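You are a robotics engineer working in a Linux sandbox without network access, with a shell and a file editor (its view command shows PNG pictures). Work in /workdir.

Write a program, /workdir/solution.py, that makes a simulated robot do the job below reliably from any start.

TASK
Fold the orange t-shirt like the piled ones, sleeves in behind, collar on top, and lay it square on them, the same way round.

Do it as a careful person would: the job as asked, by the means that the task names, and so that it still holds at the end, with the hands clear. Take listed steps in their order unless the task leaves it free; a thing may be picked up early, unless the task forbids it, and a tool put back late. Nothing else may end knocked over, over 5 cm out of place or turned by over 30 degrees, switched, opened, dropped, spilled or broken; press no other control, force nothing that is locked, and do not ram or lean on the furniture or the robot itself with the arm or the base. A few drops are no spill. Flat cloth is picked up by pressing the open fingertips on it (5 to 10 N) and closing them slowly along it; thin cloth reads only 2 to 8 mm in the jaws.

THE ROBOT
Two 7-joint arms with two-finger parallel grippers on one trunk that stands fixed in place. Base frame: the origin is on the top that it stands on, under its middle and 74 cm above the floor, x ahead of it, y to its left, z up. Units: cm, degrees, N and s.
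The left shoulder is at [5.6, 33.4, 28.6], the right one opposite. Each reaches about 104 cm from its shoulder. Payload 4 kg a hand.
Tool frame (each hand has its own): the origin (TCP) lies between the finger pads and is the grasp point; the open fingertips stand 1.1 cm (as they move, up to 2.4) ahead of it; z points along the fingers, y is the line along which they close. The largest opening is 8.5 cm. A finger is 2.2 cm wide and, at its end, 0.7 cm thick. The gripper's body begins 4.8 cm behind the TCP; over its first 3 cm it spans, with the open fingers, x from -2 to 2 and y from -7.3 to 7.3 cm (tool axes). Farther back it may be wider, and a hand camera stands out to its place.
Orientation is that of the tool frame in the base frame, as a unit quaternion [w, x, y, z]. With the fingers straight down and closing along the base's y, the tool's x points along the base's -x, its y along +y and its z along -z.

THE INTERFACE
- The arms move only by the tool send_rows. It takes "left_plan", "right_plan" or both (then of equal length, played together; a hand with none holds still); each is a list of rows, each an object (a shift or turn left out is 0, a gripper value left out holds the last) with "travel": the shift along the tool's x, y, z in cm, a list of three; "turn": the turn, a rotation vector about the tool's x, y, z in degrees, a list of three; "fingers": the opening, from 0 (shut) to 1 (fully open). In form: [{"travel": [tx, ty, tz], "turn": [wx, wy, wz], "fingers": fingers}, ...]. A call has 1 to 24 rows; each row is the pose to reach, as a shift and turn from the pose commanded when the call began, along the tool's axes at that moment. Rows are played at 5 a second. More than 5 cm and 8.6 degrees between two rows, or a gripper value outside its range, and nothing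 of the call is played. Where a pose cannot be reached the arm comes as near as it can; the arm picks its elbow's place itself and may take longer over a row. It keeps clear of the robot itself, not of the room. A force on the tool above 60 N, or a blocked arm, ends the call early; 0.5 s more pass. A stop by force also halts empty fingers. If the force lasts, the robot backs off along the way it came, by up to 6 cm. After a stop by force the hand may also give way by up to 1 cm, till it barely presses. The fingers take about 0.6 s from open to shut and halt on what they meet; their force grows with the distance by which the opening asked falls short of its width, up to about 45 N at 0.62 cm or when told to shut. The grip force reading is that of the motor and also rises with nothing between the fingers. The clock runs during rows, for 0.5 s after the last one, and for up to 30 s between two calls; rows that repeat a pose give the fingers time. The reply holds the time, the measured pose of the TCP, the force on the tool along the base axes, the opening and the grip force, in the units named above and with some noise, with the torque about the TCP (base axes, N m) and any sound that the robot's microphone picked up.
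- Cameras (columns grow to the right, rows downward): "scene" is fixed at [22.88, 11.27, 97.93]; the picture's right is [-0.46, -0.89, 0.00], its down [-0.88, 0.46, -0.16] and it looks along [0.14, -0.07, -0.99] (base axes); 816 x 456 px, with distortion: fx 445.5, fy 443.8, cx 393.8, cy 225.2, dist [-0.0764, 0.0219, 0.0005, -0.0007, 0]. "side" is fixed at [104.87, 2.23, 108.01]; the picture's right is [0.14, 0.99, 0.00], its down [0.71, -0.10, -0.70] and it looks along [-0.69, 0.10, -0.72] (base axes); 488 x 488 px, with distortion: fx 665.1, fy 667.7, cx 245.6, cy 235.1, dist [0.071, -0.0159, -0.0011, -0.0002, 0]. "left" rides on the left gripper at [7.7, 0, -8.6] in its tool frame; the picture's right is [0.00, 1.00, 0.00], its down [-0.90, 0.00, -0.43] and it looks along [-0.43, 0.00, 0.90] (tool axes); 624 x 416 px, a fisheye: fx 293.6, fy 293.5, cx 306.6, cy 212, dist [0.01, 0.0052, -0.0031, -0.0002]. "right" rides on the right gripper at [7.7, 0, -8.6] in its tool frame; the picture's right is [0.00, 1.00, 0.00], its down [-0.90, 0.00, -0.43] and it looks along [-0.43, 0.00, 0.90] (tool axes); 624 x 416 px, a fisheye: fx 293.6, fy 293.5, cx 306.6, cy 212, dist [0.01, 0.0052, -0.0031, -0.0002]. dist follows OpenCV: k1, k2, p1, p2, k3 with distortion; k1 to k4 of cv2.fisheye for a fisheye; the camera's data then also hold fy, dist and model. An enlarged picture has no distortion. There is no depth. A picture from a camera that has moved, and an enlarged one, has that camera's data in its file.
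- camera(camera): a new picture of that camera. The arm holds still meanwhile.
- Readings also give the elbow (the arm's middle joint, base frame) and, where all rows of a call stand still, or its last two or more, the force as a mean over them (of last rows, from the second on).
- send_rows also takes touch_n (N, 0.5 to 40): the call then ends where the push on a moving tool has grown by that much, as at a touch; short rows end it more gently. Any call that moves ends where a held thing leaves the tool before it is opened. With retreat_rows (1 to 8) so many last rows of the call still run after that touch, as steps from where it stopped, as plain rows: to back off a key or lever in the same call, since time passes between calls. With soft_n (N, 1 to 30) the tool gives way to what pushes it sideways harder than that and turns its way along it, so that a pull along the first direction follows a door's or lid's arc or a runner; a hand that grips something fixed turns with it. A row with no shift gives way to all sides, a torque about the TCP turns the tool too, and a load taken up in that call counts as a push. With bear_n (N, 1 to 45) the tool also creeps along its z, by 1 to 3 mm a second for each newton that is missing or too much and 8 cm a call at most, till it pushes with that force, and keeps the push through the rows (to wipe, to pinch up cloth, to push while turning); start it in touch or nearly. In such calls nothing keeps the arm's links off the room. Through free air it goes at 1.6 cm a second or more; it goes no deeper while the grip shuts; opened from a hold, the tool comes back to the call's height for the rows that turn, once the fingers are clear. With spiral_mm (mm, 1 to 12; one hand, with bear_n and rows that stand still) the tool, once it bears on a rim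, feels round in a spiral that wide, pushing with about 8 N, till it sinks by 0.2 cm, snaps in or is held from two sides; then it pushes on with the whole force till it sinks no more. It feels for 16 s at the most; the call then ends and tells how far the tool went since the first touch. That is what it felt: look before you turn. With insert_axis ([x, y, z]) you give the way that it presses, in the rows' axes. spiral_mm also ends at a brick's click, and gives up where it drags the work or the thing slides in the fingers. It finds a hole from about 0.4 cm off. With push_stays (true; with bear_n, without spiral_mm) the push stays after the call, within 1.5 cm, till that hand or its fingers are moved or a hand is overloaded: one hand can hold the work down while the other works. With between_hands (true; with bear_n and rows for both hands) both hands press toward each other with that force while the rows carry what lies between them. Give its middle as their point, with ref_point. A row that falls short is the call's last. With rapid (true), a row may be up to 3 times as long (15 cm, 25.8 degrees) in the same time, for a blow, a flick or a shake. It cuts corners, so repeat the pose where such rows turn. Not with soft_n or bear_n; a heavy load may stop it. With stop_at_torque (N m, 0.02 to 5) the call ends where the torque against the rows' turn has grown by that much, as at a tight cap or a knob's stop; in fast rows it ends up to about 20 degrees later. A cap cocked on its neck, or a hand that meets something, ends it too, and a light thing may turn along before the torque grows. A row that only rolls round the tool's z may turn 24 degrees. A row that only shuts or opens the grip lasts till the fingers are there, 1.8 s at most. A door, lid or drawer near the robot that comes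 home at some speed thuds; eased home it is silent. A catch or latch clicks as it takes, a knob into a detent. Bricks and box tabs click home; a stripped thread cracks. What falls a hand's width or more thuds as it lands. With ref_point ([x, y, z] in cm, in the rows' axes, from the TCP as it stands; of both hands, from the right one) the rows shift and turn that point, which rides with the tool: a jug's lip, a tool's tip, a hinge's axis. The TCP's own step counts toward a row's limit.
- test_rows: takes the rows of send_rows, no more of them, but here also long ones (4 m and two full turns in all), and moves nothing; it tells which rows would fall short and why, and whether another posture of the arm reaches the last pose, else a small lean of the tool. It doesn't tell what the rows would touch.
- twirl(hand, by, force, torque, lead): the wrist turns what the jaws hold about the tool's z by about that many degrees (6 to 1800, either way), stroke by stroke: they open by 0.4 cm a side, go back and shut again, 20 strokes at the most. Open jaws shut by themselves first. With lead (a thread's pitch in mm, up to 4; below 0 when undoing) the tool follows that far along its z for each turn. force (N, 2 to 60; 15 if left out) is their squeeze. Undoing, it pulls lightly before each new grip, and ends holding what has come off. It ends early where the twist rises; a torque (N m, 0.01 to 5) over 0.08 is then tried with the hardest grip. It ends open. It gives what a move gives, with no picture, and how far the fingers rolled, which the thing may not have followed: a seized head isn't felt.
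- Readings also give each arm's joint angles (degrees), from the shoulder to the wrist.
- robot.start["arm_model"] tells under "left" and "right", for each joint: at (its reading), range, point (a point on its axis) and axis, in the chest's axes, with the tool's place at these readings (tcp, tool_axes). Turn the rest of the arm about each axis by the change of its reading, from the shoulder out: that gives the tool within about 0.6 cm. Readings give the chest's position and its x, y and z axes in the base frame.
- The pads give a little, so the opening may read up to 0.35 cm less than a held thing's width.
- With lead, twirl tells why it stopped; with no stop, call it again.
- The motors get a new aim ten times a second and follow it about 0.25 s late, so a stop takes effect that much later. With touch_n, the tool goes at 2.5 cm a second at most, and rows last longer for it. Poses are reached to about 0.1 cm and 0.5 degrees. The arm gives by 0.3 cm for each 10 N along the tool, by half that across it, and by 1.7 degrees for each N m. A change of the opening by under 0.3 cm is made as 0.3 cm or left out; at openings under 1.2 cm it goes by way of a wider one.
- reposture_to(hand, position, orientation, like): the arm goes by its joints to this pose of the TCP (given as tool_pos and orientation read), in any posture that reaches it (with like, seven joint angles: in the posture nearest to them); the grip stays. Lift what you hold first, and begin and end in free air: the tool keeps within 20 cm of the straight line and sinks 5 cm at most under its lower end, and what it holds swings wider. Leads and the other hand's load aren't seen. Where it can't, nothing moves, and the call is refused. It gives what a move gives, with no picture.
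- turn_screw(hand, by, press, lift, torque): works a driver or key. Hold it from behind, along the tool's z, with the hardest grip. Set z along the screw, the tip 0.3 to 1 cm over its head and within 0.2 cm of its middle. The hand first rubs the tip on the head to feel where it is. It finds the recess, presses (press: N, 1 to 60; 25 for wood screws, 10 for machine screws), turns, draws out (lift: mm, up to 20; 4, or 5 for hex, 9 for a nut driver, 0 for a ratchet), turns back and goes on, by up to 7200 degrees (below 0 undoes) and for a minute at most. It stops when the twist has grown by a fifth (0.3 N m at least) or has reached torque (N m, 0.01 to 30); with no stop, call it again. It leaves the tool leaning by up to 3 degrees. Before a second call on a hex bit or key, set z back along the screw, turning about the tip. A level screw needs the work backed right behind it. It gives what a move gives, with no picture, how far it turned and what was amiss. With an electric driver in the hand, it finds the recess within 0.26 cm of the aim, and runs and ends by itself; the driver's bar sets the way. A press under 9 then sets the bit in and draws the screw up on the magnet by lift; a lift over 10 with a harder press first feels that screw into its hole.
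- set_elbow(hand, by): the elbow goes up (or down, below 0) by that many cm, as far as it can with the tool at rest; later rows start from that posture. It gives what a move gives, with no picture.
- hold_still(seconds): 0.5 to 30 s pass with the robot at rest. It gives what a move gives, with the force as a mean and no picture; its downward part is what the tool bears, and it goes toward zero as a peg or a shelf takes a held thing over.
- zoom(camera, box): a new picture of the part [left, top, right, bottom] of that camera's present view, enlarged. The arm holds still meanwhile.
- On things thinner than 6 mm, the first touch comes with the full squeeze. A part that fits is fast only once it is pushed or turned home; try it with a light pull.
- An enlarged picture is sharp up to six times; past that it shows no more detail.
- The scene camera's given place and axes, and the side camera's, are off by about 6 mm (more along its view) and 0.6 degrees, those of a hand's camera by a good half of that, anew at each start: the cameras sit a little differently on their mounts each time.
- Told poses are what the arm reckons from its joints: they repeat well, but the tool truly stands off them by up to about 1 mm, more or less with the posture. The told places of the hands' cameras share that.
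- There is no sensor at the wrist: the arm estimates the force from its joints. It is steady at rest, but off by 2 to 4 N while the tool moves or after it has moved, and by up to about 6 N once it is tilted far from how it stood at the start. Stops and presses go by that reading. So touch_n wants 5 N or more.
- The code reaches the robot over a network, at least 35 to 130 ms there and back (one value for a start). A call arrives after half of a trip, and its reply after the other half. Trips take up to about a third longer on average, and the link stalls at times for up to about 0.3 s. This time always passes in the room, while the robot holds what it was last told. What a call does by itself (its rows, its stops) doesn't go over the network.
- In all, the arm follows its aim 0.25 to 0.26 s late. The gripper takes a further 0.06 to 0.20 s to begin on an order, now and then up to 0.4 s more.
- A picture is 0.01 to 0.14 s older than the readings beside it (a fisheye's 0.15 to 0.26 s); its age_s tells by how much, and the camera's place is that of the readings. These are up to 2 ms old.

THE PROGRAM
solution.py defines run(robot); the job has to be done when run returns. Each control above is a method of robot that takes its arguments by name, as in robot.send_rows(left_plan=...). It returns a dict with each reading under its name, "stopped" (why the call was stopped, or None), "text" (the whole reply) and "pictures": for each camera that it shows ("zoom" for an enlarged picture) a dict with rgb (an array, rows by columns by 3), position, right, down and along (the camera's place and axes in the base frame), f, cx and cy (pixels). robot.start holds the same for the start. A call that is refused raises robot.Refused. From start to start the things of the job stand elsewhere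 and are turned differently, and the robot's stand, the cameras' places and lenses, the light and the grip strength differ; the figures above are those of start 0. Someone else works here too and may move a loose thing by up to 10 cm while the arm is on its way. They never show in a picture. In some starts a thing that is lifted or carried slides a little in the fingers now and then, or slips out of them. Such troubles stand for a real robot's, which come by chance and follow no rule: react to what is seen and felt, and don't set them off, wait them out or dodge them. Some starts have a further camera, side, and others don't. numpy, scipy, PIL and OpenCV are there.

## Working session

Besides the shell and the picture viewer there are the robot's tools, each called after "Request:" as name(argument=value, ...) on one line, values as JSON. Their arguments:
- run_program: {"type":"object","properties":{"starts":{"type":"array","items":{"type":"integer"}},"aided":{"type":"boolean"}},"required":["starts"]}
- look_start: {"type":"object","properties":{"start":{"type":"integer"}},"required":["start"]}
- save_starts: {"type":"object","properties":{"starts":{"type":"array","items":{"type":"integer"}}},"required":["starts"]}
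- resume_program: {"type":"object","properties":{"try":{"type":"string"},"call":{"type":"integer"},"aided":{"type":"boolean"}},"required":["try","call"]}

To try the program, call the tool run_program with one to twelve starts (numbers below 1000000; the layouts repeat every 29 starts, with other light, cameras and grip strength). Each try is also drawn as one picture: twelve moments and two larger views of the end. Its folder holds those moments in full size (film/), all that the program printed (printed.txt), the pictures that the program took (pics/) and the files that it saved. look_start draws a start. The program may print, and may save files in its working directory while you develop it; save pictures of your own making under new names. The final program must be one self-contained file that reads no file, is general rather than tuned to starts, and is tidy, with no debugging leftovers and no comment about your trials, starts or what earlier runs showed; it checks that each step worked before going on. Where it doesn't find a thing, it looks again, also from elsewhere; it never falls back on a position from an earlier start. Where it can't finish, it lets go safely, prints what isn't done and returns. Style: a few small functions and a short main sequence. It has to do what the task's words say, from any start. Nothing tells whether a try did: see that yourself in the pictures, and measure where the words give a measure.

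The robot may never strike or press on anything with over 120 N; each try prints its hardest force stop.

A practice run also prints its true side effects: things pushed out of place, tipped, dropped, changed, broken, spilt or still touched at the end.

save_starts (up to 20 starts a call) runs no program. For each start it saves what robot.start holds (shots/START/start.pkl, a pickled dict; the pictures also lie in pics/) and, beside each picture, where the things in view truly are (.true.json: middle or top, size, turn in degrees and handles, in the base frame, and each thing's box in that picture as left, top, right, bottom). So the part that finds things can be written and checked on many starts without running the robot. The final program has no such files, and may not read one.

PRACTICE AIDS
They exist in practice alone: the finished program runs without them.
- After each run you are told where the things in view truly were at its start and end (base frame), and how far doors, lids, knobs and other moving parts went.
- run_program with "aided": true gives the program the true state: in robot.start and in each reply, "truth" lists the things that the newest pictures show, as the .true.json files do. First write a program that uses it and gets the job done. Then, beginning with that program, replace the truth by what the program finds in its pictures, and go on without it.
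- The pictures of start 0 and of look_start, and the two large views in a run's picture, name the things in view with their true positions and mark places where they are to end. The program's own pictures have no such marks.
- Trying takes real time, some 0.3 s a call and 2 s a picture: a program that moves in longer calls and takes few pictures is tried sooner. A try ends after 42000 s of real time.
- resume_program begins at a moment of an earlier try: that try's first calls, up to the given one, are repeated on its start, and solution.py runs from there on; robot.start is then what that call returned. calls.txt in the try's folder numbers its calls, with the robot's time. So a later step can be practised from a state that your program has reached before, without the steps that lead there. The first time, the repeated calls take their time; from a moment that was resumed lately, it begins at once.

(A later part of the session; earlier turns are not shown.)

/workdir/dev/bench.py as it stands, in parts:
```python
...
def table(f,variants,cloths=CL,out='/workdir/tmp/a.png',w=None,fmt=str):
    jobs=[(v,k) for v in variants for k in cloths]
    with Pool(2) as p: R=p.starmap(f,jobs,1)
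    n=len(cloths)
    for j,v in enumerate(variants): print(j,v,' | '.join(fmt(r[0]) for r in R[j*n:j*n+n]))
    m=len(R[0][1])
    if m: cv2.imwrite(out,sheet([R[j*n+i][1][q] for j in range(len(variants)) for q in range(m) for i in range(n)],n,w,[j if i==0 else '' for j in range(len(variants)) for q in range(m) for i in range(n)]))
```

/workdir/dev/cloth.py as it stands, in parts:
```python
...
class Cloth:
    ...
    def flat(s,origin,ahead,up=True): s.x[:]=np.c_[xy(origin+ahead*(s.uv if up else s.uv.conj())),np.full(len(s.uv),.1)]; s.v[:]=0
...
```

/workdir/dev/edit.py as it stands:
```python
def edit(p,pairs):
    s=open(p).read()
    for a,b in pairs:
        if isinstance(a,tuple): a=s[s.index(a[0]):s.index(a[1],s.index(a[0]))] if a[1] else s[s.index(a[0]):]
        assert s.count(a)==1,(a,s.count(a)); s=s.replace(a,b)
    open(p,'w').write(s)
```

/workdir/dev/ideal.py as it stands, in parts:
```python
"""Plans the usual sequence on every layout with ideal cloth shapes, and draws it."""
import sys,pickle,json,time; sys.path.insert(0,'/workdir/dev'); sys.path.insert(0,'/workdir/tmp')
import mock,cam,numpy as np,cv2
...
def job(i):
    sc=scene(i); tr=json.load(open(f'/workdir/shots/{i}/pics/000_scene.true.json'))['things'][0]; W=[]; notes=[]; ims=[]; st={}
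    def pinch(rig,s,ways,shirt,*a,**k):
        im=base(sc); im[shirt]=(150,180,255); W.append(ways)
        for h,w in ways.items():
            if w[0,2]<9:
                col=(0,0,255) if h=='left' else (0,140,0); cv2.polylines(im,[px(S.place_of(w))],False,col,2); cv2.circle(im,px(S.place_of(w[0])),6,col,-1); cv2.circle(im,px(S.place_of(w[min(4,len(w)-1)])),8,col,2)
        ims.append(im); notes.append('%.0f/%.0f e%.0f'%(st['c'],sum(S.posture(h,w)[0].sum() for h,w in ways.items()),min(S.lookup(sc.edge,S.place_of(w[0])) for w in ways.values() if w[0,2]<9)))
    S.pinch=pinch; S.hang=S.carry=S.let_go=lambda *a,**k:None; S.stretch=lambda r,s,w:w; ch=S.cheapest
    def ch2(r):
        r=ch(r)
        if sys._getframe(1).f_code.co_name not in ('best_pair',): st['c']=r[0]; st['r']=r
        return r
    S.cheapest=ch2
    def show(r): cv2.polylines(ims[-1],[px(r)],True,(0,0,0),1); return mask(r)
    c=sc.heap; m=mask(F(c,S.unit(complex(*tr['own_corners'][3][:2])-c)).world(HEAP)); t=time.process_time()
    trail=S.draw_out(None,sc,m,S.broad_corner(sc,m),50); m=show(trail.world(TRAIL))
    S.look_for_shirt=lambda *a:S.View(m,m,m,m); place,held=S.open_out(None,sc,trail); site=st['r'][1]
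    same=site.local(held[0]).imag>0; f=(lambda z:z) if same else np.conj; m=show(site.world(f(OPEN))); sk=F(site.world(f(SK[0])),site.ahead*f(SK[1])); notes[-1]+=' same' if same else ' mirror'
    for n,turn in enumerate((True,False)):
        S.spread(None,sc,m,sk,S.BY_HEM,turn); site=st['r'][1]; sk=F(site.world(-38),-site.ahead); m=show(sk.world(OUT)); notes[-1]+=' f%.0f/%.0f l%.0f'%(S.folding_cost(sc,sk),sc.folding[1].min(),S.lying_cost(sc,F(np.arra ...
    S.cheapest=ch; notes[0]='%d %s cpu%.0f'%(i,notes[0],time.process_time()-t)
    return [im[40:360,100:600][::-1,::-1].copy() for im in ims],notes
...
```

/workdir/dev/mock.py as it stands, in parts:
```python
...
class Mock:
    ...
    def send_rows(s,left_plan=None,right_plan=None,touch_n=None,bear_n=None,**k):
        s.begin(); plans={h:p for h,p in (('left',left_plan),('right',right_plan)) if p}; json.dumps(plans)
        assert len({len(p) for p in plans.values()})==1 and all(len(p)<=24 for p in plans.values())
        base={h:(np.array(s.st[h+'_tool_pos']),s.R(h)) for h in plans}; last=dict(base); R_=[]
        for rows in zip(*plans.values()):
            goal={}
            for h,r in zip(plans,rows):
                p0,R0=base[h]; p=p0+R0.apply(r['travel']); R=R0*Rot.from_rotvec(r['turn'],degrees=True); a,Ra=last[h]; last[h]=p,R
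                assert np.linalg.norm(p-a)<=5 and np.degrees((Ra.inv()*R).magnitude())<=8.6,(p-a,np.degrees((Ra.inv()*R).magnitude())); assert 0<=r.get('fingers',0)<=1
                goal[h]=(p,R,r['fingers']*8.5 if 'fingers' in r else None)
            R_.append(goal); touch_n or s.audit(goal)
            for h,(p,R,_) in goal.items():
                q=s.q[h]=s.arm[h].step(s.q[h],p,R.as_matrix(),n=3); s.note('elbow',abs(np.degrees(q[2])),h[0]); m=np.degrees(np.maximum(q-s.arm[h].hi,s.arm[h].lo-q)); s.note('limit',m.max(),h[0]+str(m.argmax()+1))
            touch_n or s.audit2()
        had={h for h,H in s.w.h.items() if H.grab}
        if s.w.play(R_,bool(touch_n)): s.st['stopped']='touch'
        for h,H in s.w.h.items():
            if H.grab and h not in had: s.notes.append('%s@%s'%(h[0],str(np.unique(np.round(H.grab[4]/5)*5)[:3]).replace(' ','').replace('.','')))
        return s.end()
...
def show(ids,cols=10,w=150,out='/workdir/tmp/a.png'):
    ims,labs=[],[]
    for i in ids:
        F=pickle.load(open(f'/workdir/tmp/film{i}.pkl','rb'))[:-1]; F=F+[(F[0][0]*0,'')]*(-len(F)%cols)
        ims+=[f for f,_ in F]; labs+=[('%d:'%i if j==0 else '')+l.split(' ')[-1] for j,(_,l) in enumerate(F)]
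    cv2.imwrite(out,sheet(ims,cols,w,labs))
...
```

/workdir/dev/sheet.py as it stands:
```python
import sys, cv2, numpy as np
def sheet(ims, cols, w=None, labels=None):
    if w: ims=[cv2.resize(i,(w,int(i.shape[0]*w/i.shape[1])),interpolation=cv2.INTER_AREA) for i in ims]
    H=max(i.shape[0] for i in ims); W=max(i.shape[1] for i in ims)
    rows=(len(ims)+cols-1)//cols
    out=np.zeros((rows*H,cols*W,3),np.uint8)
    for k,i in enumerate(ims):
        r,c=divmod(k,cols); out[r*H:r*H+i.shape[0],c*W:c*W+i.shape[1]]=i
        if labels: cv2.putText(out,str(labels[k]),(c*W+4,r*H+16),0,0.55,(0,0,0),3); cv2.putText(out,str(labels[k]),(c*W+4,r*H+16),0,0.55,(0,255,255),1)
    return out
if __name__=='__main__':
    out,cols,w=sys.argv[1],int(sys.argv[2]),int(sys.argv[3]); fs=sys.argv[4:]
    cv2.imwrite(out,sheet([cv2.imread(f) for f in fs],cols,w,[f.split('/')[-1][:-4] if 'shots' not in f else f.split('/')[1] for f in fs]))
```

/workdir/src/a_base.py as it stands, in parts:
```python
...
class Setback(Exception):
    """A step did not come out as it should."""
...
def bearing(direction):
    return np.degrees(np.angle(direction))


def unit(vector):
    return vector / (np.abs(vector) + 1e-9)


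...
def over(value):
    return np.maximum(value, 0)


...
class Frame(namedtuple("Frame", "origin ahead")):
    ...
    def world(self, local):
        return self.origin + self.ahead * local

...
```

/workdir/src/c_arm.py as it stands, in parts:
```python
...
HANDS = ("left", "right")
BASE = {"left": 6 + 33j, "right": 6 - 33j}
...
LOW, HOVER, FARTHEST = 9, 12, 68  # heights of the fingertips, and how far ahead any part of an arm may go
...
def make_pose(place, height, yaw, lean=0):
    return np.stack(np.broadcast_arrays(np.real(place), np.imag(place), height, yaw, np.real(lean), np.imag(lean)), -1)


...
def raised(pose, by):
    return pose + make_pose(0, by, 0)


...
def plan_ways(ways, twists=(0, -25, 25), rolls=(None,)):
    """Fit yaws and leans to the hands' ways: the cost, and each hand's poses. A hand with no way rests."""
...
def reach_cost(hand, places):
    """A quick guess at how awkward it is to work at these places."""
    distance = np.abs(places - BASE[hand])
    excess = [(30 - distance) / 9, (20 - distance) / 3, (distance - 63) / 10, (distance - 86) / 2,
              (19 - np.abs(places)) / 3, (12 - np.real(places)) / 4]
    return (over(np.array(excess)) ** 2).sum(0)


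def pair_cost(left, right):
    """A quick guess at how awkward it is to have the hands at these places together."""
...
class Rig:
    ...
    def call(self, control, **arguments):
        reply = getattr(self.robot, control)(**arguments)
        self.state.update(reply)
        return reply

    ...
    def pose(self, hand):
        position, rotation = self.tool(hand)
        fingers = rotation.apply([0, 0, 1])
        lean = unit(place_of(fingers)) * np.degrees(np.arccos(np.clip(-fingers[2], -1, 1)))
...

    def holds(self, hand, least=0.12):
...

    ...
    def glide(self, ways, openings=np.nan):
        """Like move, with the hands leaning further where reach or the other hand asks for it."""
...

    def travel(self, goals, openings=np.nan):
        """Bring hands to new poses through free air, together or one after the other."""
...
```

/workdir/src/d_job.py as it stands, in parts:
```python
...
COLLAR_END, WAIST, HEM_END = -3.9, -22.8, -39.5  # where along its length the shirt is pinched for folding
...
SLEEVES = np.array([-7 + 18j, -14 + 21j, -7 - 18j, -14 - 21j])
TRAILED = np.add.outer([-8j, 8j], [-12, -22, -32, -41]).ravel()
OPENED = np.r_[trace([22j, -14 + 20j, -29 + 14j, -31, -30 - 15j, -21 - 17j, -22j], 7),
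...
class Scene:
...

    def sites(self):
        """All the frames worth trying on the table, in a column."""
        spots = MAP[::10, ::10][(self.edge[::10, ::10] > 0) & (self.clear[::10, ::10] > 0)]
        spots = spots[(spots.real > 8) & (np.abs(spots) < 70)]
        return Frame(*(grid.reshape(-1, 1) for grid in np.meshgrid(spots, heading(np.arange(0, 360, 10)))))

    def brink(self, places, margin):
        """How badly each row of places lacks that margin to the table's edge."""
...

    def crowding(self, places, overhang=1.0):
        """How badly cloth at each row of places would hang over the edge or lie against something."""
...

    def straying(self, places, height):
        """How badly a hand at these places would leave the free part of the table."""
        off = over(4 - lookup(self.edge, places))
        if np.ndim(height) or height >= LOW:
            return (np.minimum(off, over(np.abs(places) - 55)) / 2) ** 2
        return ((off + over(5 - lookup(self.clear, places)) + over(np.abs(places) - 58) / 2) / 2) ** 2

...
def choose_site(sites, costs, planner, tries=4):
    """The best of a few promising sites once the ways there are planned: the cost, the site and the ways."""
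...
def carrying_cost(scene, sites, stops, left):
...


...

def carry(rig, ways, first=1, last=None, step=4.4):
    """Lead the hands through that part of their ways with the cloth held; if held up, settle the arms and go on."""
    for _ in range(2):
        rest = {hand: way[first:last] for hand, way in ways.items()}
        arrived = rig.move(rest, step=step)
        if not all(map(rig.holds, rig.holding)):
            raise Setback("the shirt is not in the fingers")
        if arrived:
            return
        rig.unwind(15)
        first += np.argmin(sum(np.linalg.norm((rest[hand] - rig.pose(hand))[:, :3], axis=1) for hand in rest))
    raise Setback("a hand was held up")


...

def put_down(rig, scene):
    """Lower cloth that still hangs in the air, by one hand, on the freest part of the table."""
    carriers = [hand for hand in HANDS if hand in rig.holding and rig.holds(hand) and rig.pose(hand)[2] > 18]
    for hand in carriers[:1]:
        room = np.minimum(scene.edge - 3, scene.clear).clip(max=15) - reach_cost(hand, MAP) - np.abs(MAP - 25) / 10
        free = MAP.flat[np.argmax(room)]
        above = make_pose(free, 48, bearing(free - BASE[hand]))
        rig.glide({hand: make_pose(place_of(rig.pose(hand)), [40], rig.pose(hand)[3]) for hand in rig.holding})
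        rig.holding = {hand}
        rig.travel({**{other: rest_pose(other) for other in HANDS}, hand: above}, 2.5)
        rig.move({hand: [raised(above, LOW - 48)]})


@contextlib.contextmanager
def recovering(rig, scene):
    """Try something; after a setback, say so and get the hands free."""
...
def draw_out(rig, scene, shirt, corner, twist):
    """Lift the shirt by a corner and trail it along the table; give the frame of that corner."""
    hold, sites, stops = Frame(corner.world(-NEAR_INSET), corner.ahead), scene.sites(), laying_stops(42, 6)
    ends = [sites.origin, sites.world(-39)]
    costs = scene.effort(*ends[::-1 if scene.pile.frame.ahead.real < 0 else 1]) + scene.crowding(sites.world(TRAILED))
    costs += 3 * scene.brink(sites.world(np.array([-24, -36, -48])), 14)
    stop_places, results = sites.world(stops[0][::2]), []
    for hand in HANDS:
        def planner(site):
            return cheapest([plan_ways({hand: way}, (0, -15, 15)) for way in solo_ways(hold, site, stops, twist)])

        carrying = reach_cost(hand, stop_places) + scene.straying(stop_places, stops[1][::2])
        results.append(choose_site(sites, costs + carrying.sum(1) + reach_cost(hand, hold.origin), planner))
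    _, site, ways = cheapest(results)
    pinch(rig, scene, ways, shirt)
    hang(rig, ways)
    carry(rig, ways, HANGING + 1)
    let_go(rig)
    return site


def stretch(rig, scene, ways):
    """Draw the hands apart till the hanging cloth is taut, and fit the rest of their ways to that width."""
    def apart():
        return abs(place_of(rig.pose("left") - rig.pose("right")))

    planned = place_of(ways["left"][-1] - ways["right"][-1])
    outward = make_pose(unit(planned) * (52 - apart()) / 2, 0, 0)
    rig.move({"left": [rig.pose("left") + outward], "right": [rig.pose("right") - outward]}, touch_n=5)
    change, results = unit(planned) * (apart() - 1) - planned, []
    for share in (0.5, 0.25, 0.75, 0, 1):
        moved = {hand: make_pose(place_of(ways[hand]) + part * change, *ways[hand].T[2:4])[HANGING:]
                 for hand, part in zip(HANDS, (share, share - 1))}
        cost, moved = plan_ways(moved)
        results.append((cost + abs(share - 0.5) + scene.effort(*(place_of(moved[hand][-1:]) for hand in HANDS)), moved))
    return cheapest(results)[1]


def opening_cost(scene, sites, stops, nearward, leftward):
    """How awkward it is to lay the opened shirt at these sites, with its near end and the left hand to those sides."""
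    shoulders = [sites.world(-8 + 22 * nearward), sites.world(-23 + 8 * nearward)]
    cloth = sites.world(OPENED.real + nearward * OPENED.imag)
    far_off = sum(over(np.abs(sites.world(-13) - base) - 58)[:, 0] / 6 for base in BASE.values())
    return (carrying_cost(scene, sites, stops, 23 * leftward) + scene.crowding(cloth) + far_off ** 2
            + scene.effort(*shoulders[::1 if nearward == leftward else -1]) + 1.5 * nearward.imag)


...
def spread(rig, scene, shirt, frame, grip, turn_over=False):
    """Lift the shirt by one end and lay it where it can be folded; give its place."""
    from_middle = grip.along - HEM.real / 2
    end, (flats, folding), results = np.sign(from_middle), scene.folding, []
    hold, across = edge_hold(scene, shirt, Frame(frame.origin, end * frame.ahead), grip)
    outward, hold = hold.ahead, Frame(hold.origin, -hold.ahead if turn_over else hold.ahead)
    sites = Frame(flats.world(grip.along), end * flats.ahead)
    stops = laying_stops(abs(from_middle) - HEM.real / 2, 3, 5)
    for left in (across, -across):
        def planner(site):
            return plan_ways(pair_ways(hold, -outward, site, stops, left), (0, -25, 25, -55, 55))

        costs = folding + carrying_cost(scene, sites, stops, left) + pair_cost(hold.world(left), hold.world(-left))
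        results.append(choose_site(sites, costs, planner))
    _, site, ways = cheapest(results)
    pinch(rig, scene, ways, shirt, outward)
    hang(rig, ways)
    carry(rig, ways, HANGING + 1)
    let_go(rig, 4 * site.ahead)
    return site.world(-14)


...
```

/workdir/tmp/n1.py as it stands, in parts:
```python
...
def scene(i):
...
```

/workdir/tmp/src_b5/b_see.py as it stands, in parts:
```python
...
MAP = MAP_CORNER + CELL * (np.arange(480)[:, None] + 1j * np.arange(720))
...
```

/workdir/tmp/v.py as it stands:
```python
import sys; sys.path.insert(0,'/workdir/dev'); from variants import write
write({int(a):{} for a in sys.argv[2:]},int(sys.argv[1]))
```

View /workdir/tmp/a.png

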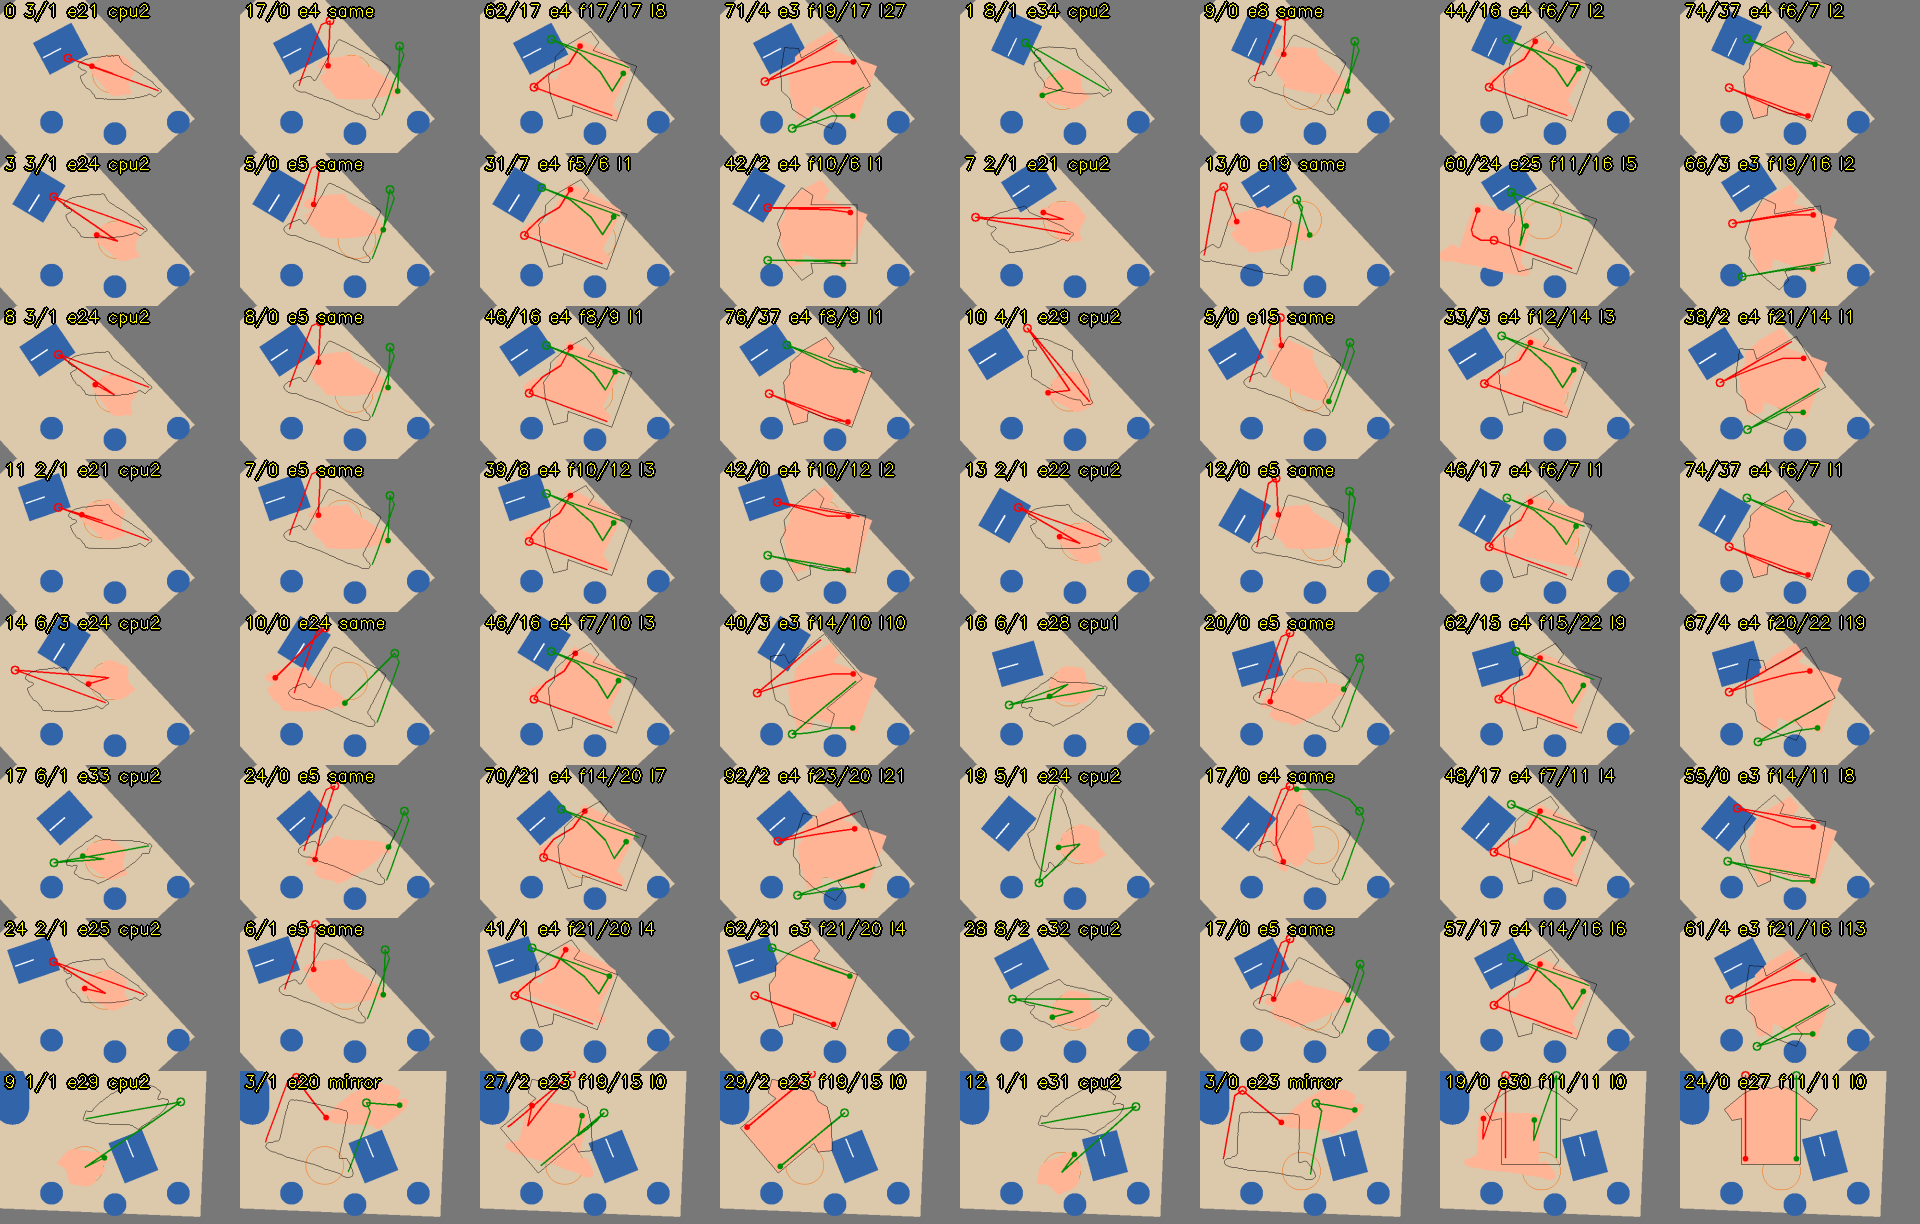

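```bash
cd /workdir; cat > tmp/e.py <<'E'
import sys; sys.path.insert(0,'/workdir/dev'); from edit import edit
edit('/workdir/src/d_job.py',[
('''TRAILED = np.add.outer([-8j, 8j], [-12, -22, -32, -41]).ravel()''','''TRAILED = np.add.outer([-8j, 0, 8j], [-12, -22, -32, -41, -48]).ravel()'''),
('''    costs += 3 * scene.brink(sites.world(np.array([-24, -36, -48])), 14)
''','''    costs += 3 * scene.brink(sites.world(np.array([-24, -36, -48])), 14)
    costs += (np.abs(sites.world(-22) - scene.workplace())[:, 0] / 12) ** 2
'''),
('''    def sites(self):''','''    def workplace(self):
        """The middle of the best site for folding."""
        sites, costs = self.folding
        return sites.world(WAIST)[np.argmin(costs), 0]

    def sites(self):'''),
('''        costs = folding + carrying_cost(scene, sites, stops, left) + pair_cost(hold.world(left), hold.world(-left))
        results.append(choose_site(sites, costs, planner))''','''        carrying = carrying_cost(scene, sites, stops, left) + pair_cost(hold.world(left), hold.world(-left))
        results.append(choose_site(sites, folding + 0.3 * carrying, planner, 6))'''),
("free = MAP.flat[np.argmax(room)]","free = MAP.flat[np.argmax(room - np.abs(MAP - scene.workplace()) / 10)]"),
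(" - reach_cost(hand, MAP) - np.abs(MAP - 25) / 10"," - reach_cost(hand, MAP)"),
])
edit('/workdir/dev/ideal.py',[("enumerate((True,False))","enumerate((False,True))")])
E
python3 tmp/e.py; time python3 dev/ideal.py 0 1 3 7 8 10 11 13 14 16 17 19 24 28 9 12
```

```text
real	0m46.253s
user	1m28.173s
sys	0m0.456s
```

View /workdir/tmp/a.png

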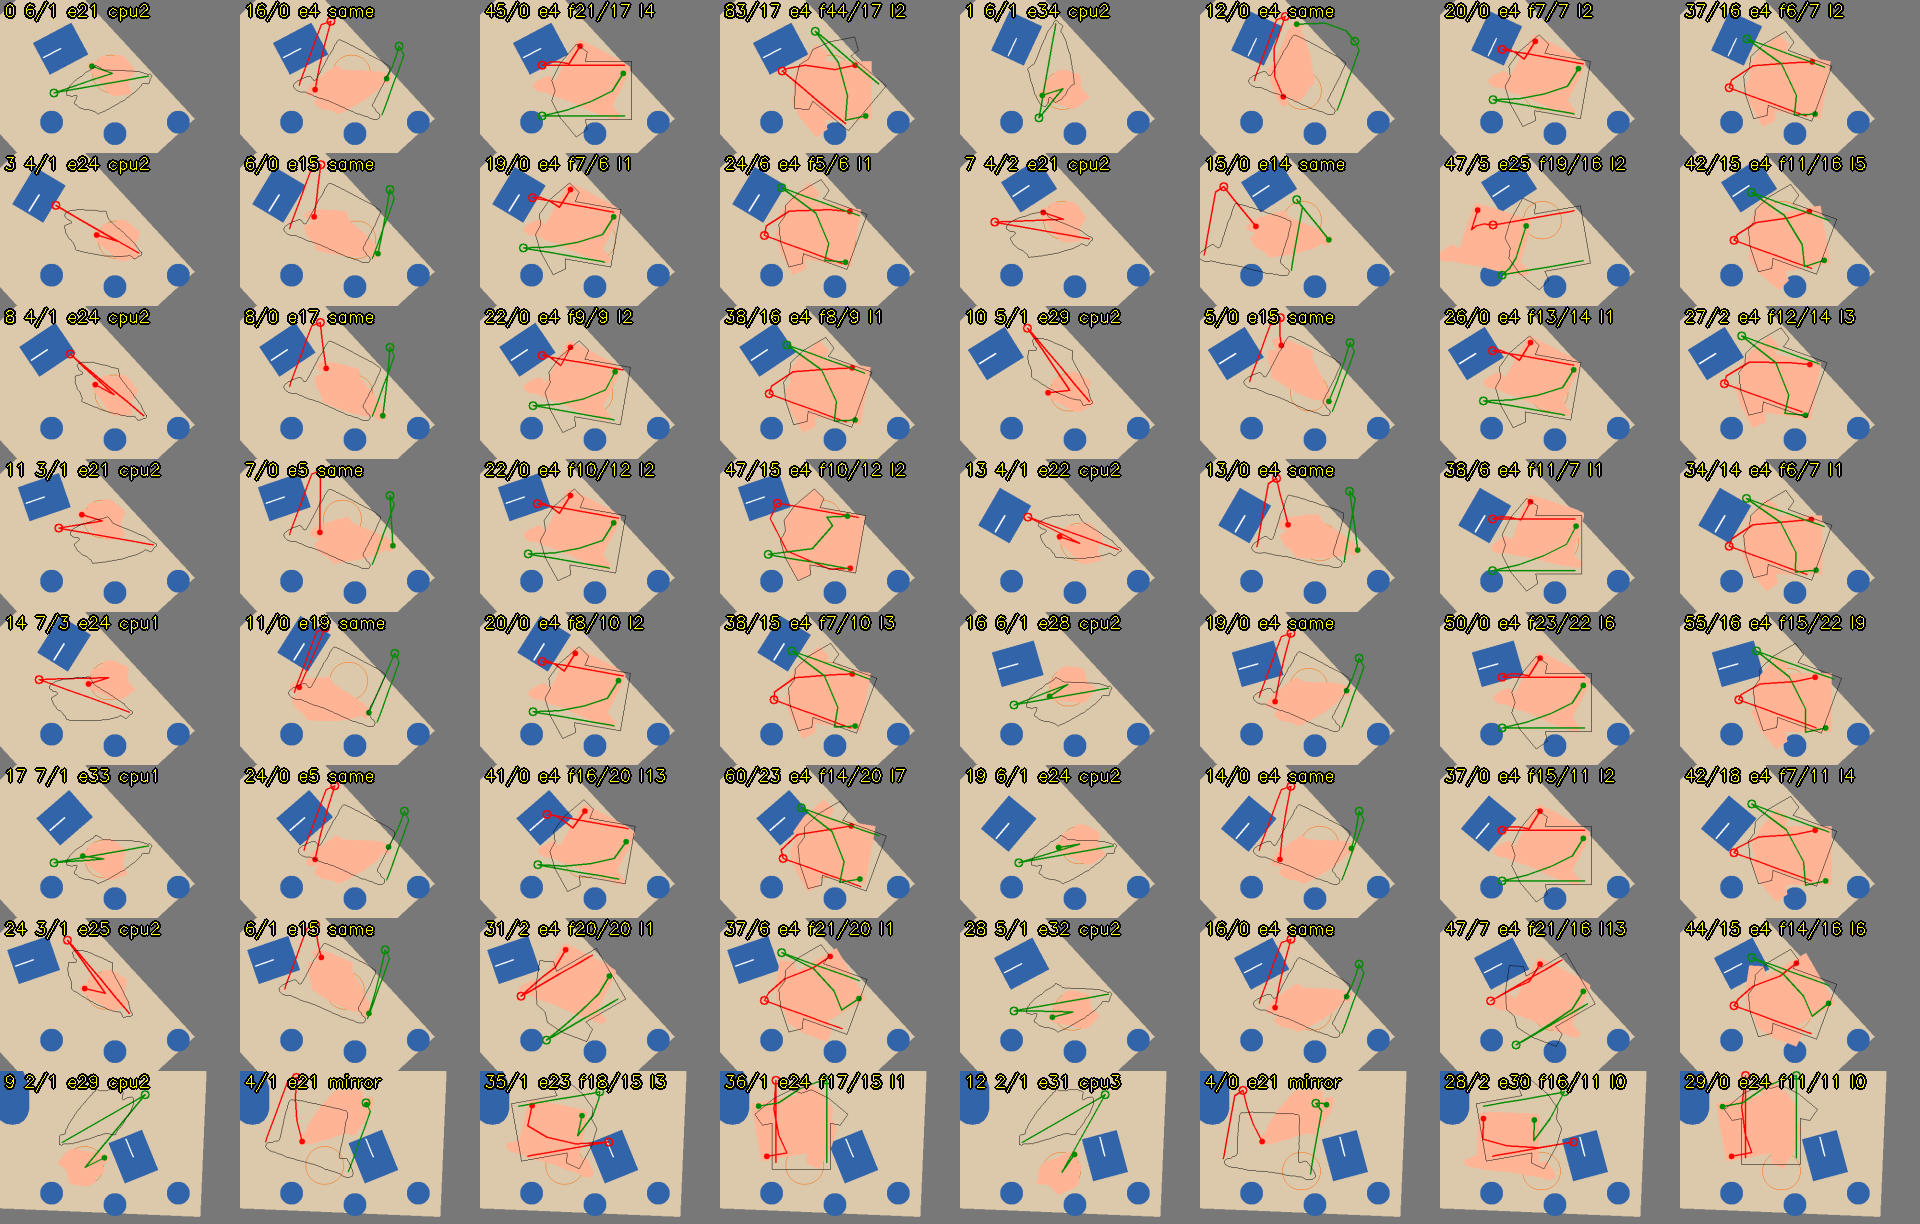

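```bash
cd /workdir; cat > tmp/e.py <<'E'
import sys; sys.path.insert(0,'/workdir/dev'); from edit import edit
edit('/workdir/src/d_job.py',[
('''    far_off = sum(over(np.abs(sites.world(-13) - base) - 58)[:, 0] / 6 for base in BASE.values())
    return (carrying_cost(scene, sites, stops, 23 * leftward) + scene.crowding(cloth) + far_off ** 2
''','''    return (carrying_cost(scene, sites, stops, 23 * leftward) + scene.crowding(cloth) + scene.aloof(sites.world(-13))
'''),
("    costs += 3 * scene.brink(sites.world(np.array([-24, -36, -48])), 14)\n    costs += (np.abs(sites.world(-22) - scene.workplace())[:, 0] / 12) ** 2\n",
 "    costs += 3 * scene.brink(sites.world(np.array([-24, -36, -48])), 14) + scene.aloof(sites.world(-22))\n"),
(('    def workplace','    def sites'),''),
('''    def straying(''','''    def aloof(self, places):
        """How far each row of places is from the best site for folding."""
        sites, costs = self.folding
        return ((np.abs(places - sites.world(WAIST)[np.argmin(costs)]) / 11) ** 2).sum(-1)

    def straying('''),
("np.abs(MAP - scene.workplace()) / 10)]","scene.aloof(MAP[..., None]))]"),
])
E
python3 tmp/e.py; time python3 dev/ideal.py 7 2 4 5 6 15 18 20 21 22 23 25 26 27 9 12
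```

```text
real	0m51.889s
user	1m40.815s
sys	0m0.534s
```

View /workdir/tmp/a.png

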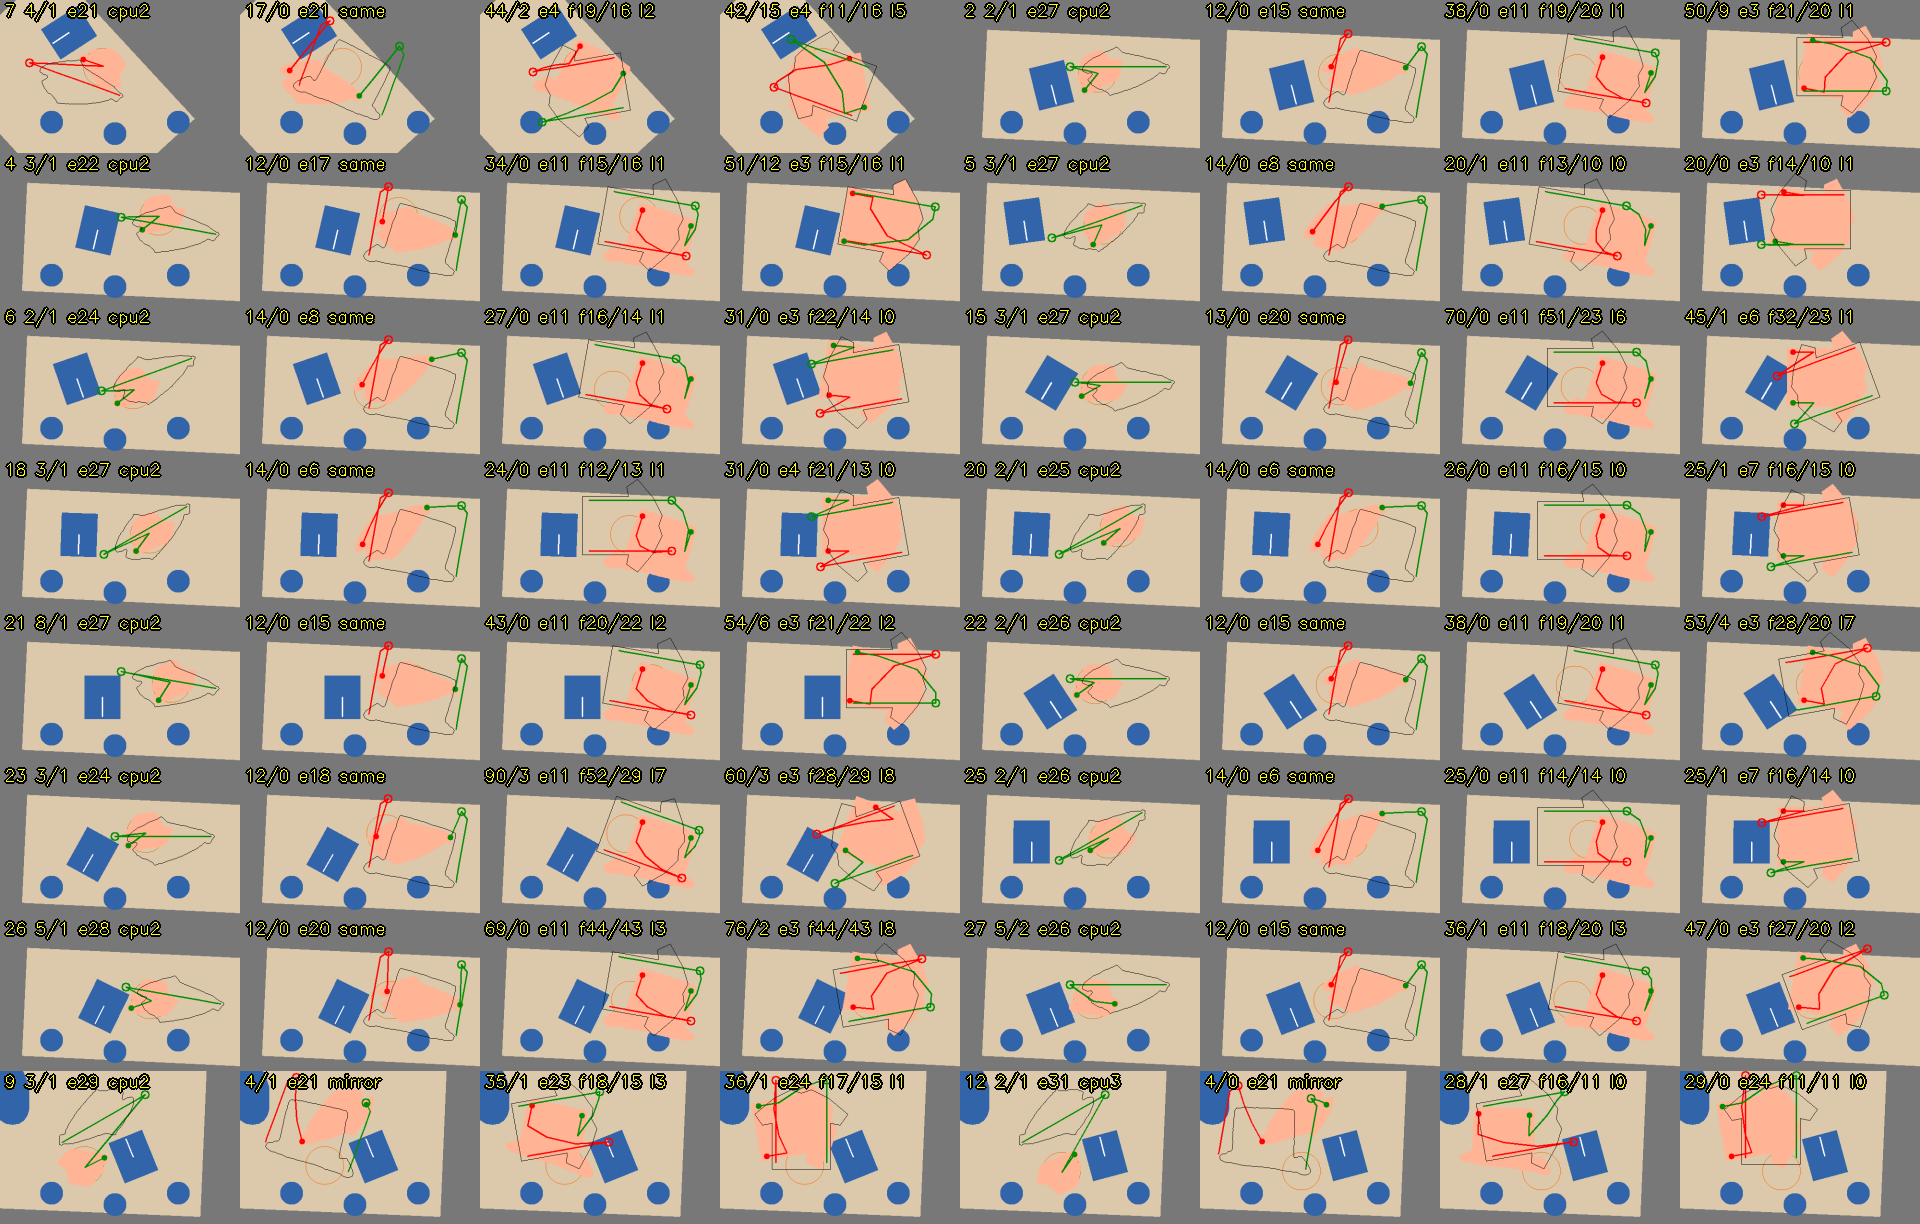

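```bash
cd /workdir; python3 - <<'E'
import sys; sys.path.insert(0,'/workdir/dev'); from edit import edit
edit('/workdir/dev/mock.py',[("        had={h for h,H in s.w.h.items() if H.grab}\n","""        if getattr(s.S,'SLIP',None) and s.op==s.S.SLIP[0] and s.w.h[s.S.SLIP[1]].grab and s.st[s.S.SLIP[1]+'_tool_pos'][2]>s.S.SLIP[2]: s.w.h[s.S.SLIP[1]].grab=None; s.w.h[s.S.SLIP[1]].w=0; s.S.SLIP=None; R_=R_[:1]
        had={h for h,H in s.w.h.items() if H.grab}\n""")])
E
python3 dev/mock.py 16 15 extra="('harness.py',)" TMAX=170 SLIP="('spread','right',20)"; python3 dev/mock.py 7 21 TMAX=120 SLIP="('open_o','left',20)"; python3 -c "import sys; sys.path.insert(0,'dev'); import mock; mock.show([16,15,7,21],8,170)"
```

```text
16 A BAD z45.1 L16.8 W18.4 s8.8 e[-8.4,2.3,22.0,-22.5] top0.25 t170 act92 cpu8 wall37 |draw_o 6/1 |open_o 20/0 ~lunwi-36 |spread 50/0 <Setback: the shirt is not in the fingers> ~runwi-36 |draw_o 5/1 |open_o 20/0 |draw_o 16/4 <TMAX> 
      s:put_do/travel/_logge=10#54l[23,0,48,-62,0,0]
15 B BAD z-2.4 L45.2 W46.4 s11.9 e[-5.9,28.1,38.6,-11.0] top0.31 t173 act92 cpu9 wall60 |draw_o 3/1 |open_o 13/1 |spread 74/2 <Setback: the shirt is not in the fingers> |draw_o 3/1 |open_o 14/0 |spread 45/3 <TMAX> 
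      s:put_do/travel/_logge=201#51l[33,-17,48,-62,0,0] l:put_do/travel/_logge=0#51l4 m:put_do/travel/_logge=1#51 s:recove/put_do/_logge=137#52l[33,-17,44,-62,0,0] l:recove/put_do/_logge=0#52l4 m:recove/put_do/_logge=0#52
21 B BAD z32.5 L12.5 W48.0 s32.1 e[-28.8,18.4,56.8,-27.7] top0.10 t121 act59 cpu7 wall24 |draw_o 8/2 ~rlook45 |open_o 12/0 <Setback: the shirt is not in the fingers> |draw_o 21/13 ~rlook-52 |open_o 12/0 <TMAX> 
      s:draw_o/hang/carry=12#41r[26,-36,48,-118,5,9]
7 A BAD z-68.7 L21.1 W24.4 s10.0 e[-30.8,28.9,54.1,-48.6] top0.05 t120 act36 cpu5 wall26 |draw_o 5/1 |open_o 18/0 <Setback: the shirt is not in the fingers> ~llook34 ~llook45 ~rlook51 ~llook-58 ~rlook-36 <TMAX> 
      s:look_f/look_a/travel=17#40l[23,32,46,-1,-2,4]
```

```bash
cd /workdir; cat > tmp/e.py <<'E'
import sys; sys.path.insert(0,'/workdir/dev'); from edit import edit
edit('/workdir/src/d_job.py',[
(('def put_down','@contextlib'),'''def put_down(rig, scene):
    """Lower cloth that still hangs in the air, by one hand, on the freest part of the table."""
    carriers = [hand for hand in HANDS if hand in rig.holding and rig.holds(hand) and rig.pose(hand)[2] > 18]
    for hand in carriers[:1]:
        costs = (over(15 - np.minimum(scene.edge - 3, scene.clear)) + reach_cost(hand, MAP)
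                 + scene.aloof(MAP[..., None]))
        free = MAP.flat[np.argmin(costs)]
        _, ways = plan_ways({hand: make_pose(free, [50, 30, LOW], bearing(free - BASE[hand]))})
        rig.glide({each: raised(rig.pose(each), [45 - rig.pose(each)[2]]) for each in rig.holding})
        rig.holding = {hand}
        rig.travel({each: way[0] for each, way in ways.items()}, 2.5)
        carry(rig, ways)


'''),
])
E
python3 tmp/e.py; sed -i 's/rig.glide({each: raised(rig.pose(each), \[45 - rig.pose(each)\[2\]\]) for each in rig.holding})/rig.glide({each: make_pose(place_of(rig.pose(each)), [45], rig.pose(each)[3]) for each in rig.holding})/' src/d_job.py; python3 dev/mock.py 7 TMAX=100 SLIP="('open_o','left',20)" extra="('harness.py',)"; sed -n 28,50p tmp/log.txt | cut -c1-200 | sed 's/ q\[[^]]*\]//g; s/F\[0,0,0\]//g'
```

```text
7 A BAD z-68.7 L21.1 W24.4 s10.0 e[-30.8,28.9,54.1,-48.6] top0.05 t100 act36 cpu5 wall26 |draw_o 5/1 |open_o 18/0 <Setback: the shirt is not in the fingers> ~lunwi34 ~lunwi45 ~runwi51 <TMAX> 
      s:look_a/travel/_logge=17#46l[23,32,46,-1,-2,4]
19 t38.1 w14 do_job/lay_flat/draw_out scene
20 t38.1 w14 do_job/lay_flat/draw_out side
21 t39.9 w14 draw_out/let_go/glide  | l [20,-2.5,13,-75,0,-0]  w2.5 ff0
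22 t42.9 w14 look_for_shirt/look_at/travel  | l [32.3,11.9,46,-38.7,0,-0]  w8.5 ff0 | r [32.6,-37.7,44,-10,0,-0]  w8.5 ff0
23 t42.9 w14 open_out/look_for_shirt/look_at left
   site 17.8 (17.5,7.5) 160
   site 39.9 (42.5,20.0) -20
24 t48.4 w15 open_out/pinch/travel  | l [27.1,35.3,12.5,80.2,-4.7,-27.6]  w3.0 ff0 | r [20.6,-1.6,12.1,91.6,0.1,-4.2]  w3.0 ff0
25 t48.4 w15 open_out/pinch/check_unmoved left
26 t48.4 w15 open_out/pinch/check_unmoved right
27 t49.7 w15 lay_flat/open_out/pinch  | l [27.1,35.3,2.5,80.2,-4.7,-27.6]  w3.0 ff0 | r [20.6,-1.6,2.1,91.6,0.1,-4.2]  w3.0 ff0
28 t51.1 w16 open_out/pinch/press_and_close  | l [27.1,35.3,0.6,80.2,-4.7,-27.6]  w3.0 ff0 !! touch 
29 t52.5 w17 open_out/pinch/press_and_close  | r [20.6,-1.6,0.1,91.6,0.1,-4.2]  w3.0 ff0 !! touch 
30 t54.1 w18 open_out/pinch/press_and_close  | l [27.1,35.5,0.6,80.2,-4.7,-27.6]  w0.35 ff0 | r [20.6,-1.5,0.1,91.6,0.1,-4.2]  w0.65 ff0 q[57,38,-14,121,22,2
31 t58.3 w20 open_out/hang/carry  | l [58.7,12.5,35,70,0,-10]  w0.35 ff0 | r [45.9,-22.8,35,70,0,0]  w0.65 ff0
32 t58.3 w20 lay_flat/open_out/hang scene
33 t58.3 w20 lay_flat/open_out/hang side
34 t60.3 w21 lay_flat/open_out/stretch  | l [59.9,15.9,35,70,0,-10]  w0.0 ff0 | r [44.6,-26.2,35,70,0,0]  w0.65 ff0
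35 t64.0 w23 lay_flat/open_out/carry  | l [25,28.1,1,70,-11,19.1]  w0.0 ff0 | r [10,-13.1,1,70,-11,-19.1]  w0.65 ff0
36 t65.8 w24 recovering/let_go/glide  | l [25,28.1,13,70,-11,19.1]  w2.5 ff0 | r [10,-13.1,13,70,-11,-19.1]  w2.5 ff0
37 t71.2 w26 look_for_shirt/look_at/travel  | l [27.9,5.3,46,-51.7,7.4,-9.4]  w8.5 ff0 | r [32.6,-37.7,44,-10,0,0]  w8.5 ff0
38 t71.2 w26 lay_flat/look_for_shirt/look_at left
39 t73.0 w26 look_for_shirt/look_at/travel  | l [39.4,26.7,46,-10.7,10.5,-2]  w8.5 ff0 | r [32.6,-37.7,44,-10,0,-0]  w8.5 ff0
```

```bash
cd /workdir; cat > tmp/e.py <<'E'
import sys; sys.path.insert(0,'/workdir/dev'); from edit import edit
edit('/workdir/src/d_job.py',[
('''        if not all(map(rig.holds, rig.holding)):
            raise Setback("the shirt is not in the fingers")
        if arrived:''','''        check_held(rig)
        if arrived:'''),
('''def carry(rig,''','''def check_held(rig):
    if not all(map(rig.holds, rig.holding)):
        raise Setback("the shirt has slipped from the fingers")


def carry(rig,'''),
('''    change, results = unit(planned) * (apart() - 1) - planned, []
''','''    rig.call("hold_still", seconds=0.5)
    check_held(rig)
    change, results = unit(planned) * (apart() - 1) - planned, []
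'''),
])
E
python3 tmp/e.py; python3 dev/mock.py 7 21 TMAX=130 SLIP="('open_o','left',20)"; python3 dev/mock.py 16 15 extra="('harness.py',)" TMAX=130 SLIP="('spread','right',20)";  python3 dev/mock.py 23 12 TMAX=110 SLIP="('pile_u','right',20)" begin="'flat'"
```

```text
21 B BAD z-0.4 L26.8 W43.5 s22.8 e[7.3,-3.5,55.0,-30.4] top0.11 t130 act67 cpu7 wall30 |draw_o 8/2 ~rlook45 |open_o 12/0 <Setback: the shirt has slipped from the fingers> |draw_o 4/1 |open_o 13/0 ~lhang-62 ~llook40 <TMAX> 
7 A BAD z-1.3 L37.0 W39.3 s28.2 e[9.7,4.4,42.1,-21.7] top0.00 t130 act71 cpu7 wall49 |draw_o 5/1 |open_o 18/0 <Setback: the shirt has slipped from the fingers> |draw_o 13/8 |open_o 18/0 |draw_o 15/9 <TMAX> 
16 A BAD z-0.7 L39.5 W20.4 s14.9 e[-20.3,36.9,29.3,-27.7] top0.14 t133 act67 cpu8 wall31 |draw_o 6/1 |open_o 20/0 ~lunwi-36 |spread 50/0 <Setback: the shirt has slipped from the fingers> ~runwi-36 |draw_o 9/1 |open_o 20/0 <TMAX> 
15 B BAD z32.6 L15.3 W33.7 s12.9 e[-45.5,37.9,39.5,-24.7] top0.56 t131 act73 cpu9 wall54 |draw_o 3/1 |open_o 13/1 |spread 74/2 <Setback: the shirt has slipped from the fingers> |draw_o 3/1 |open_o 14/0 <TMAX> 
12 C BAD z1.5 L21.0 W18.1 s1.9 e[20.9,-22.9,19.9,-20.7] top0.60 t110 act41 cpu7 wall22 |tuck 1/0 |tuck 1/0 |pile_u 1/4 <Setback: the shirt has slipped from the fingers> <Setback: the shirt is out of shape> |draw_o 3/1 <TMAX> 
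23 B BAD z-1.5 L41.5 W36.1 s11.0 e[-10.9,29.5,36.2,-19.0] top0.62 t110 act37 cpu8 wall26 |spread 59/10 ~rhang-85 ~rlook38 |tuck 2/0 |tuck 0/0 ~llook-34 |pile_u 1/29 <TMAX> 
      e:spread/hang/carry=86#16r s:fold_a/pile_u/pinch=17#55r[24,-26,2,23,-9,-4]
```

```bash
cd /workdir; ls shots | tr '\n' ' '; python3 tmp/v.py 5000 15 16 7 28 21 1; rm -rf tmp/src_b6; cp -r src tmp/src_b6
```

```text
0 1 10 11 12 125 13 14 15 154 16 17 18 19 2 20 21 22 23 24 25 26 27 28 29 3 30 31 32 33 34 35 36 37 38 39 4 5 6 67 7 8 9 96 15 True; 16 True; 7 True; 28 True; 21 True; 1 True; 
```

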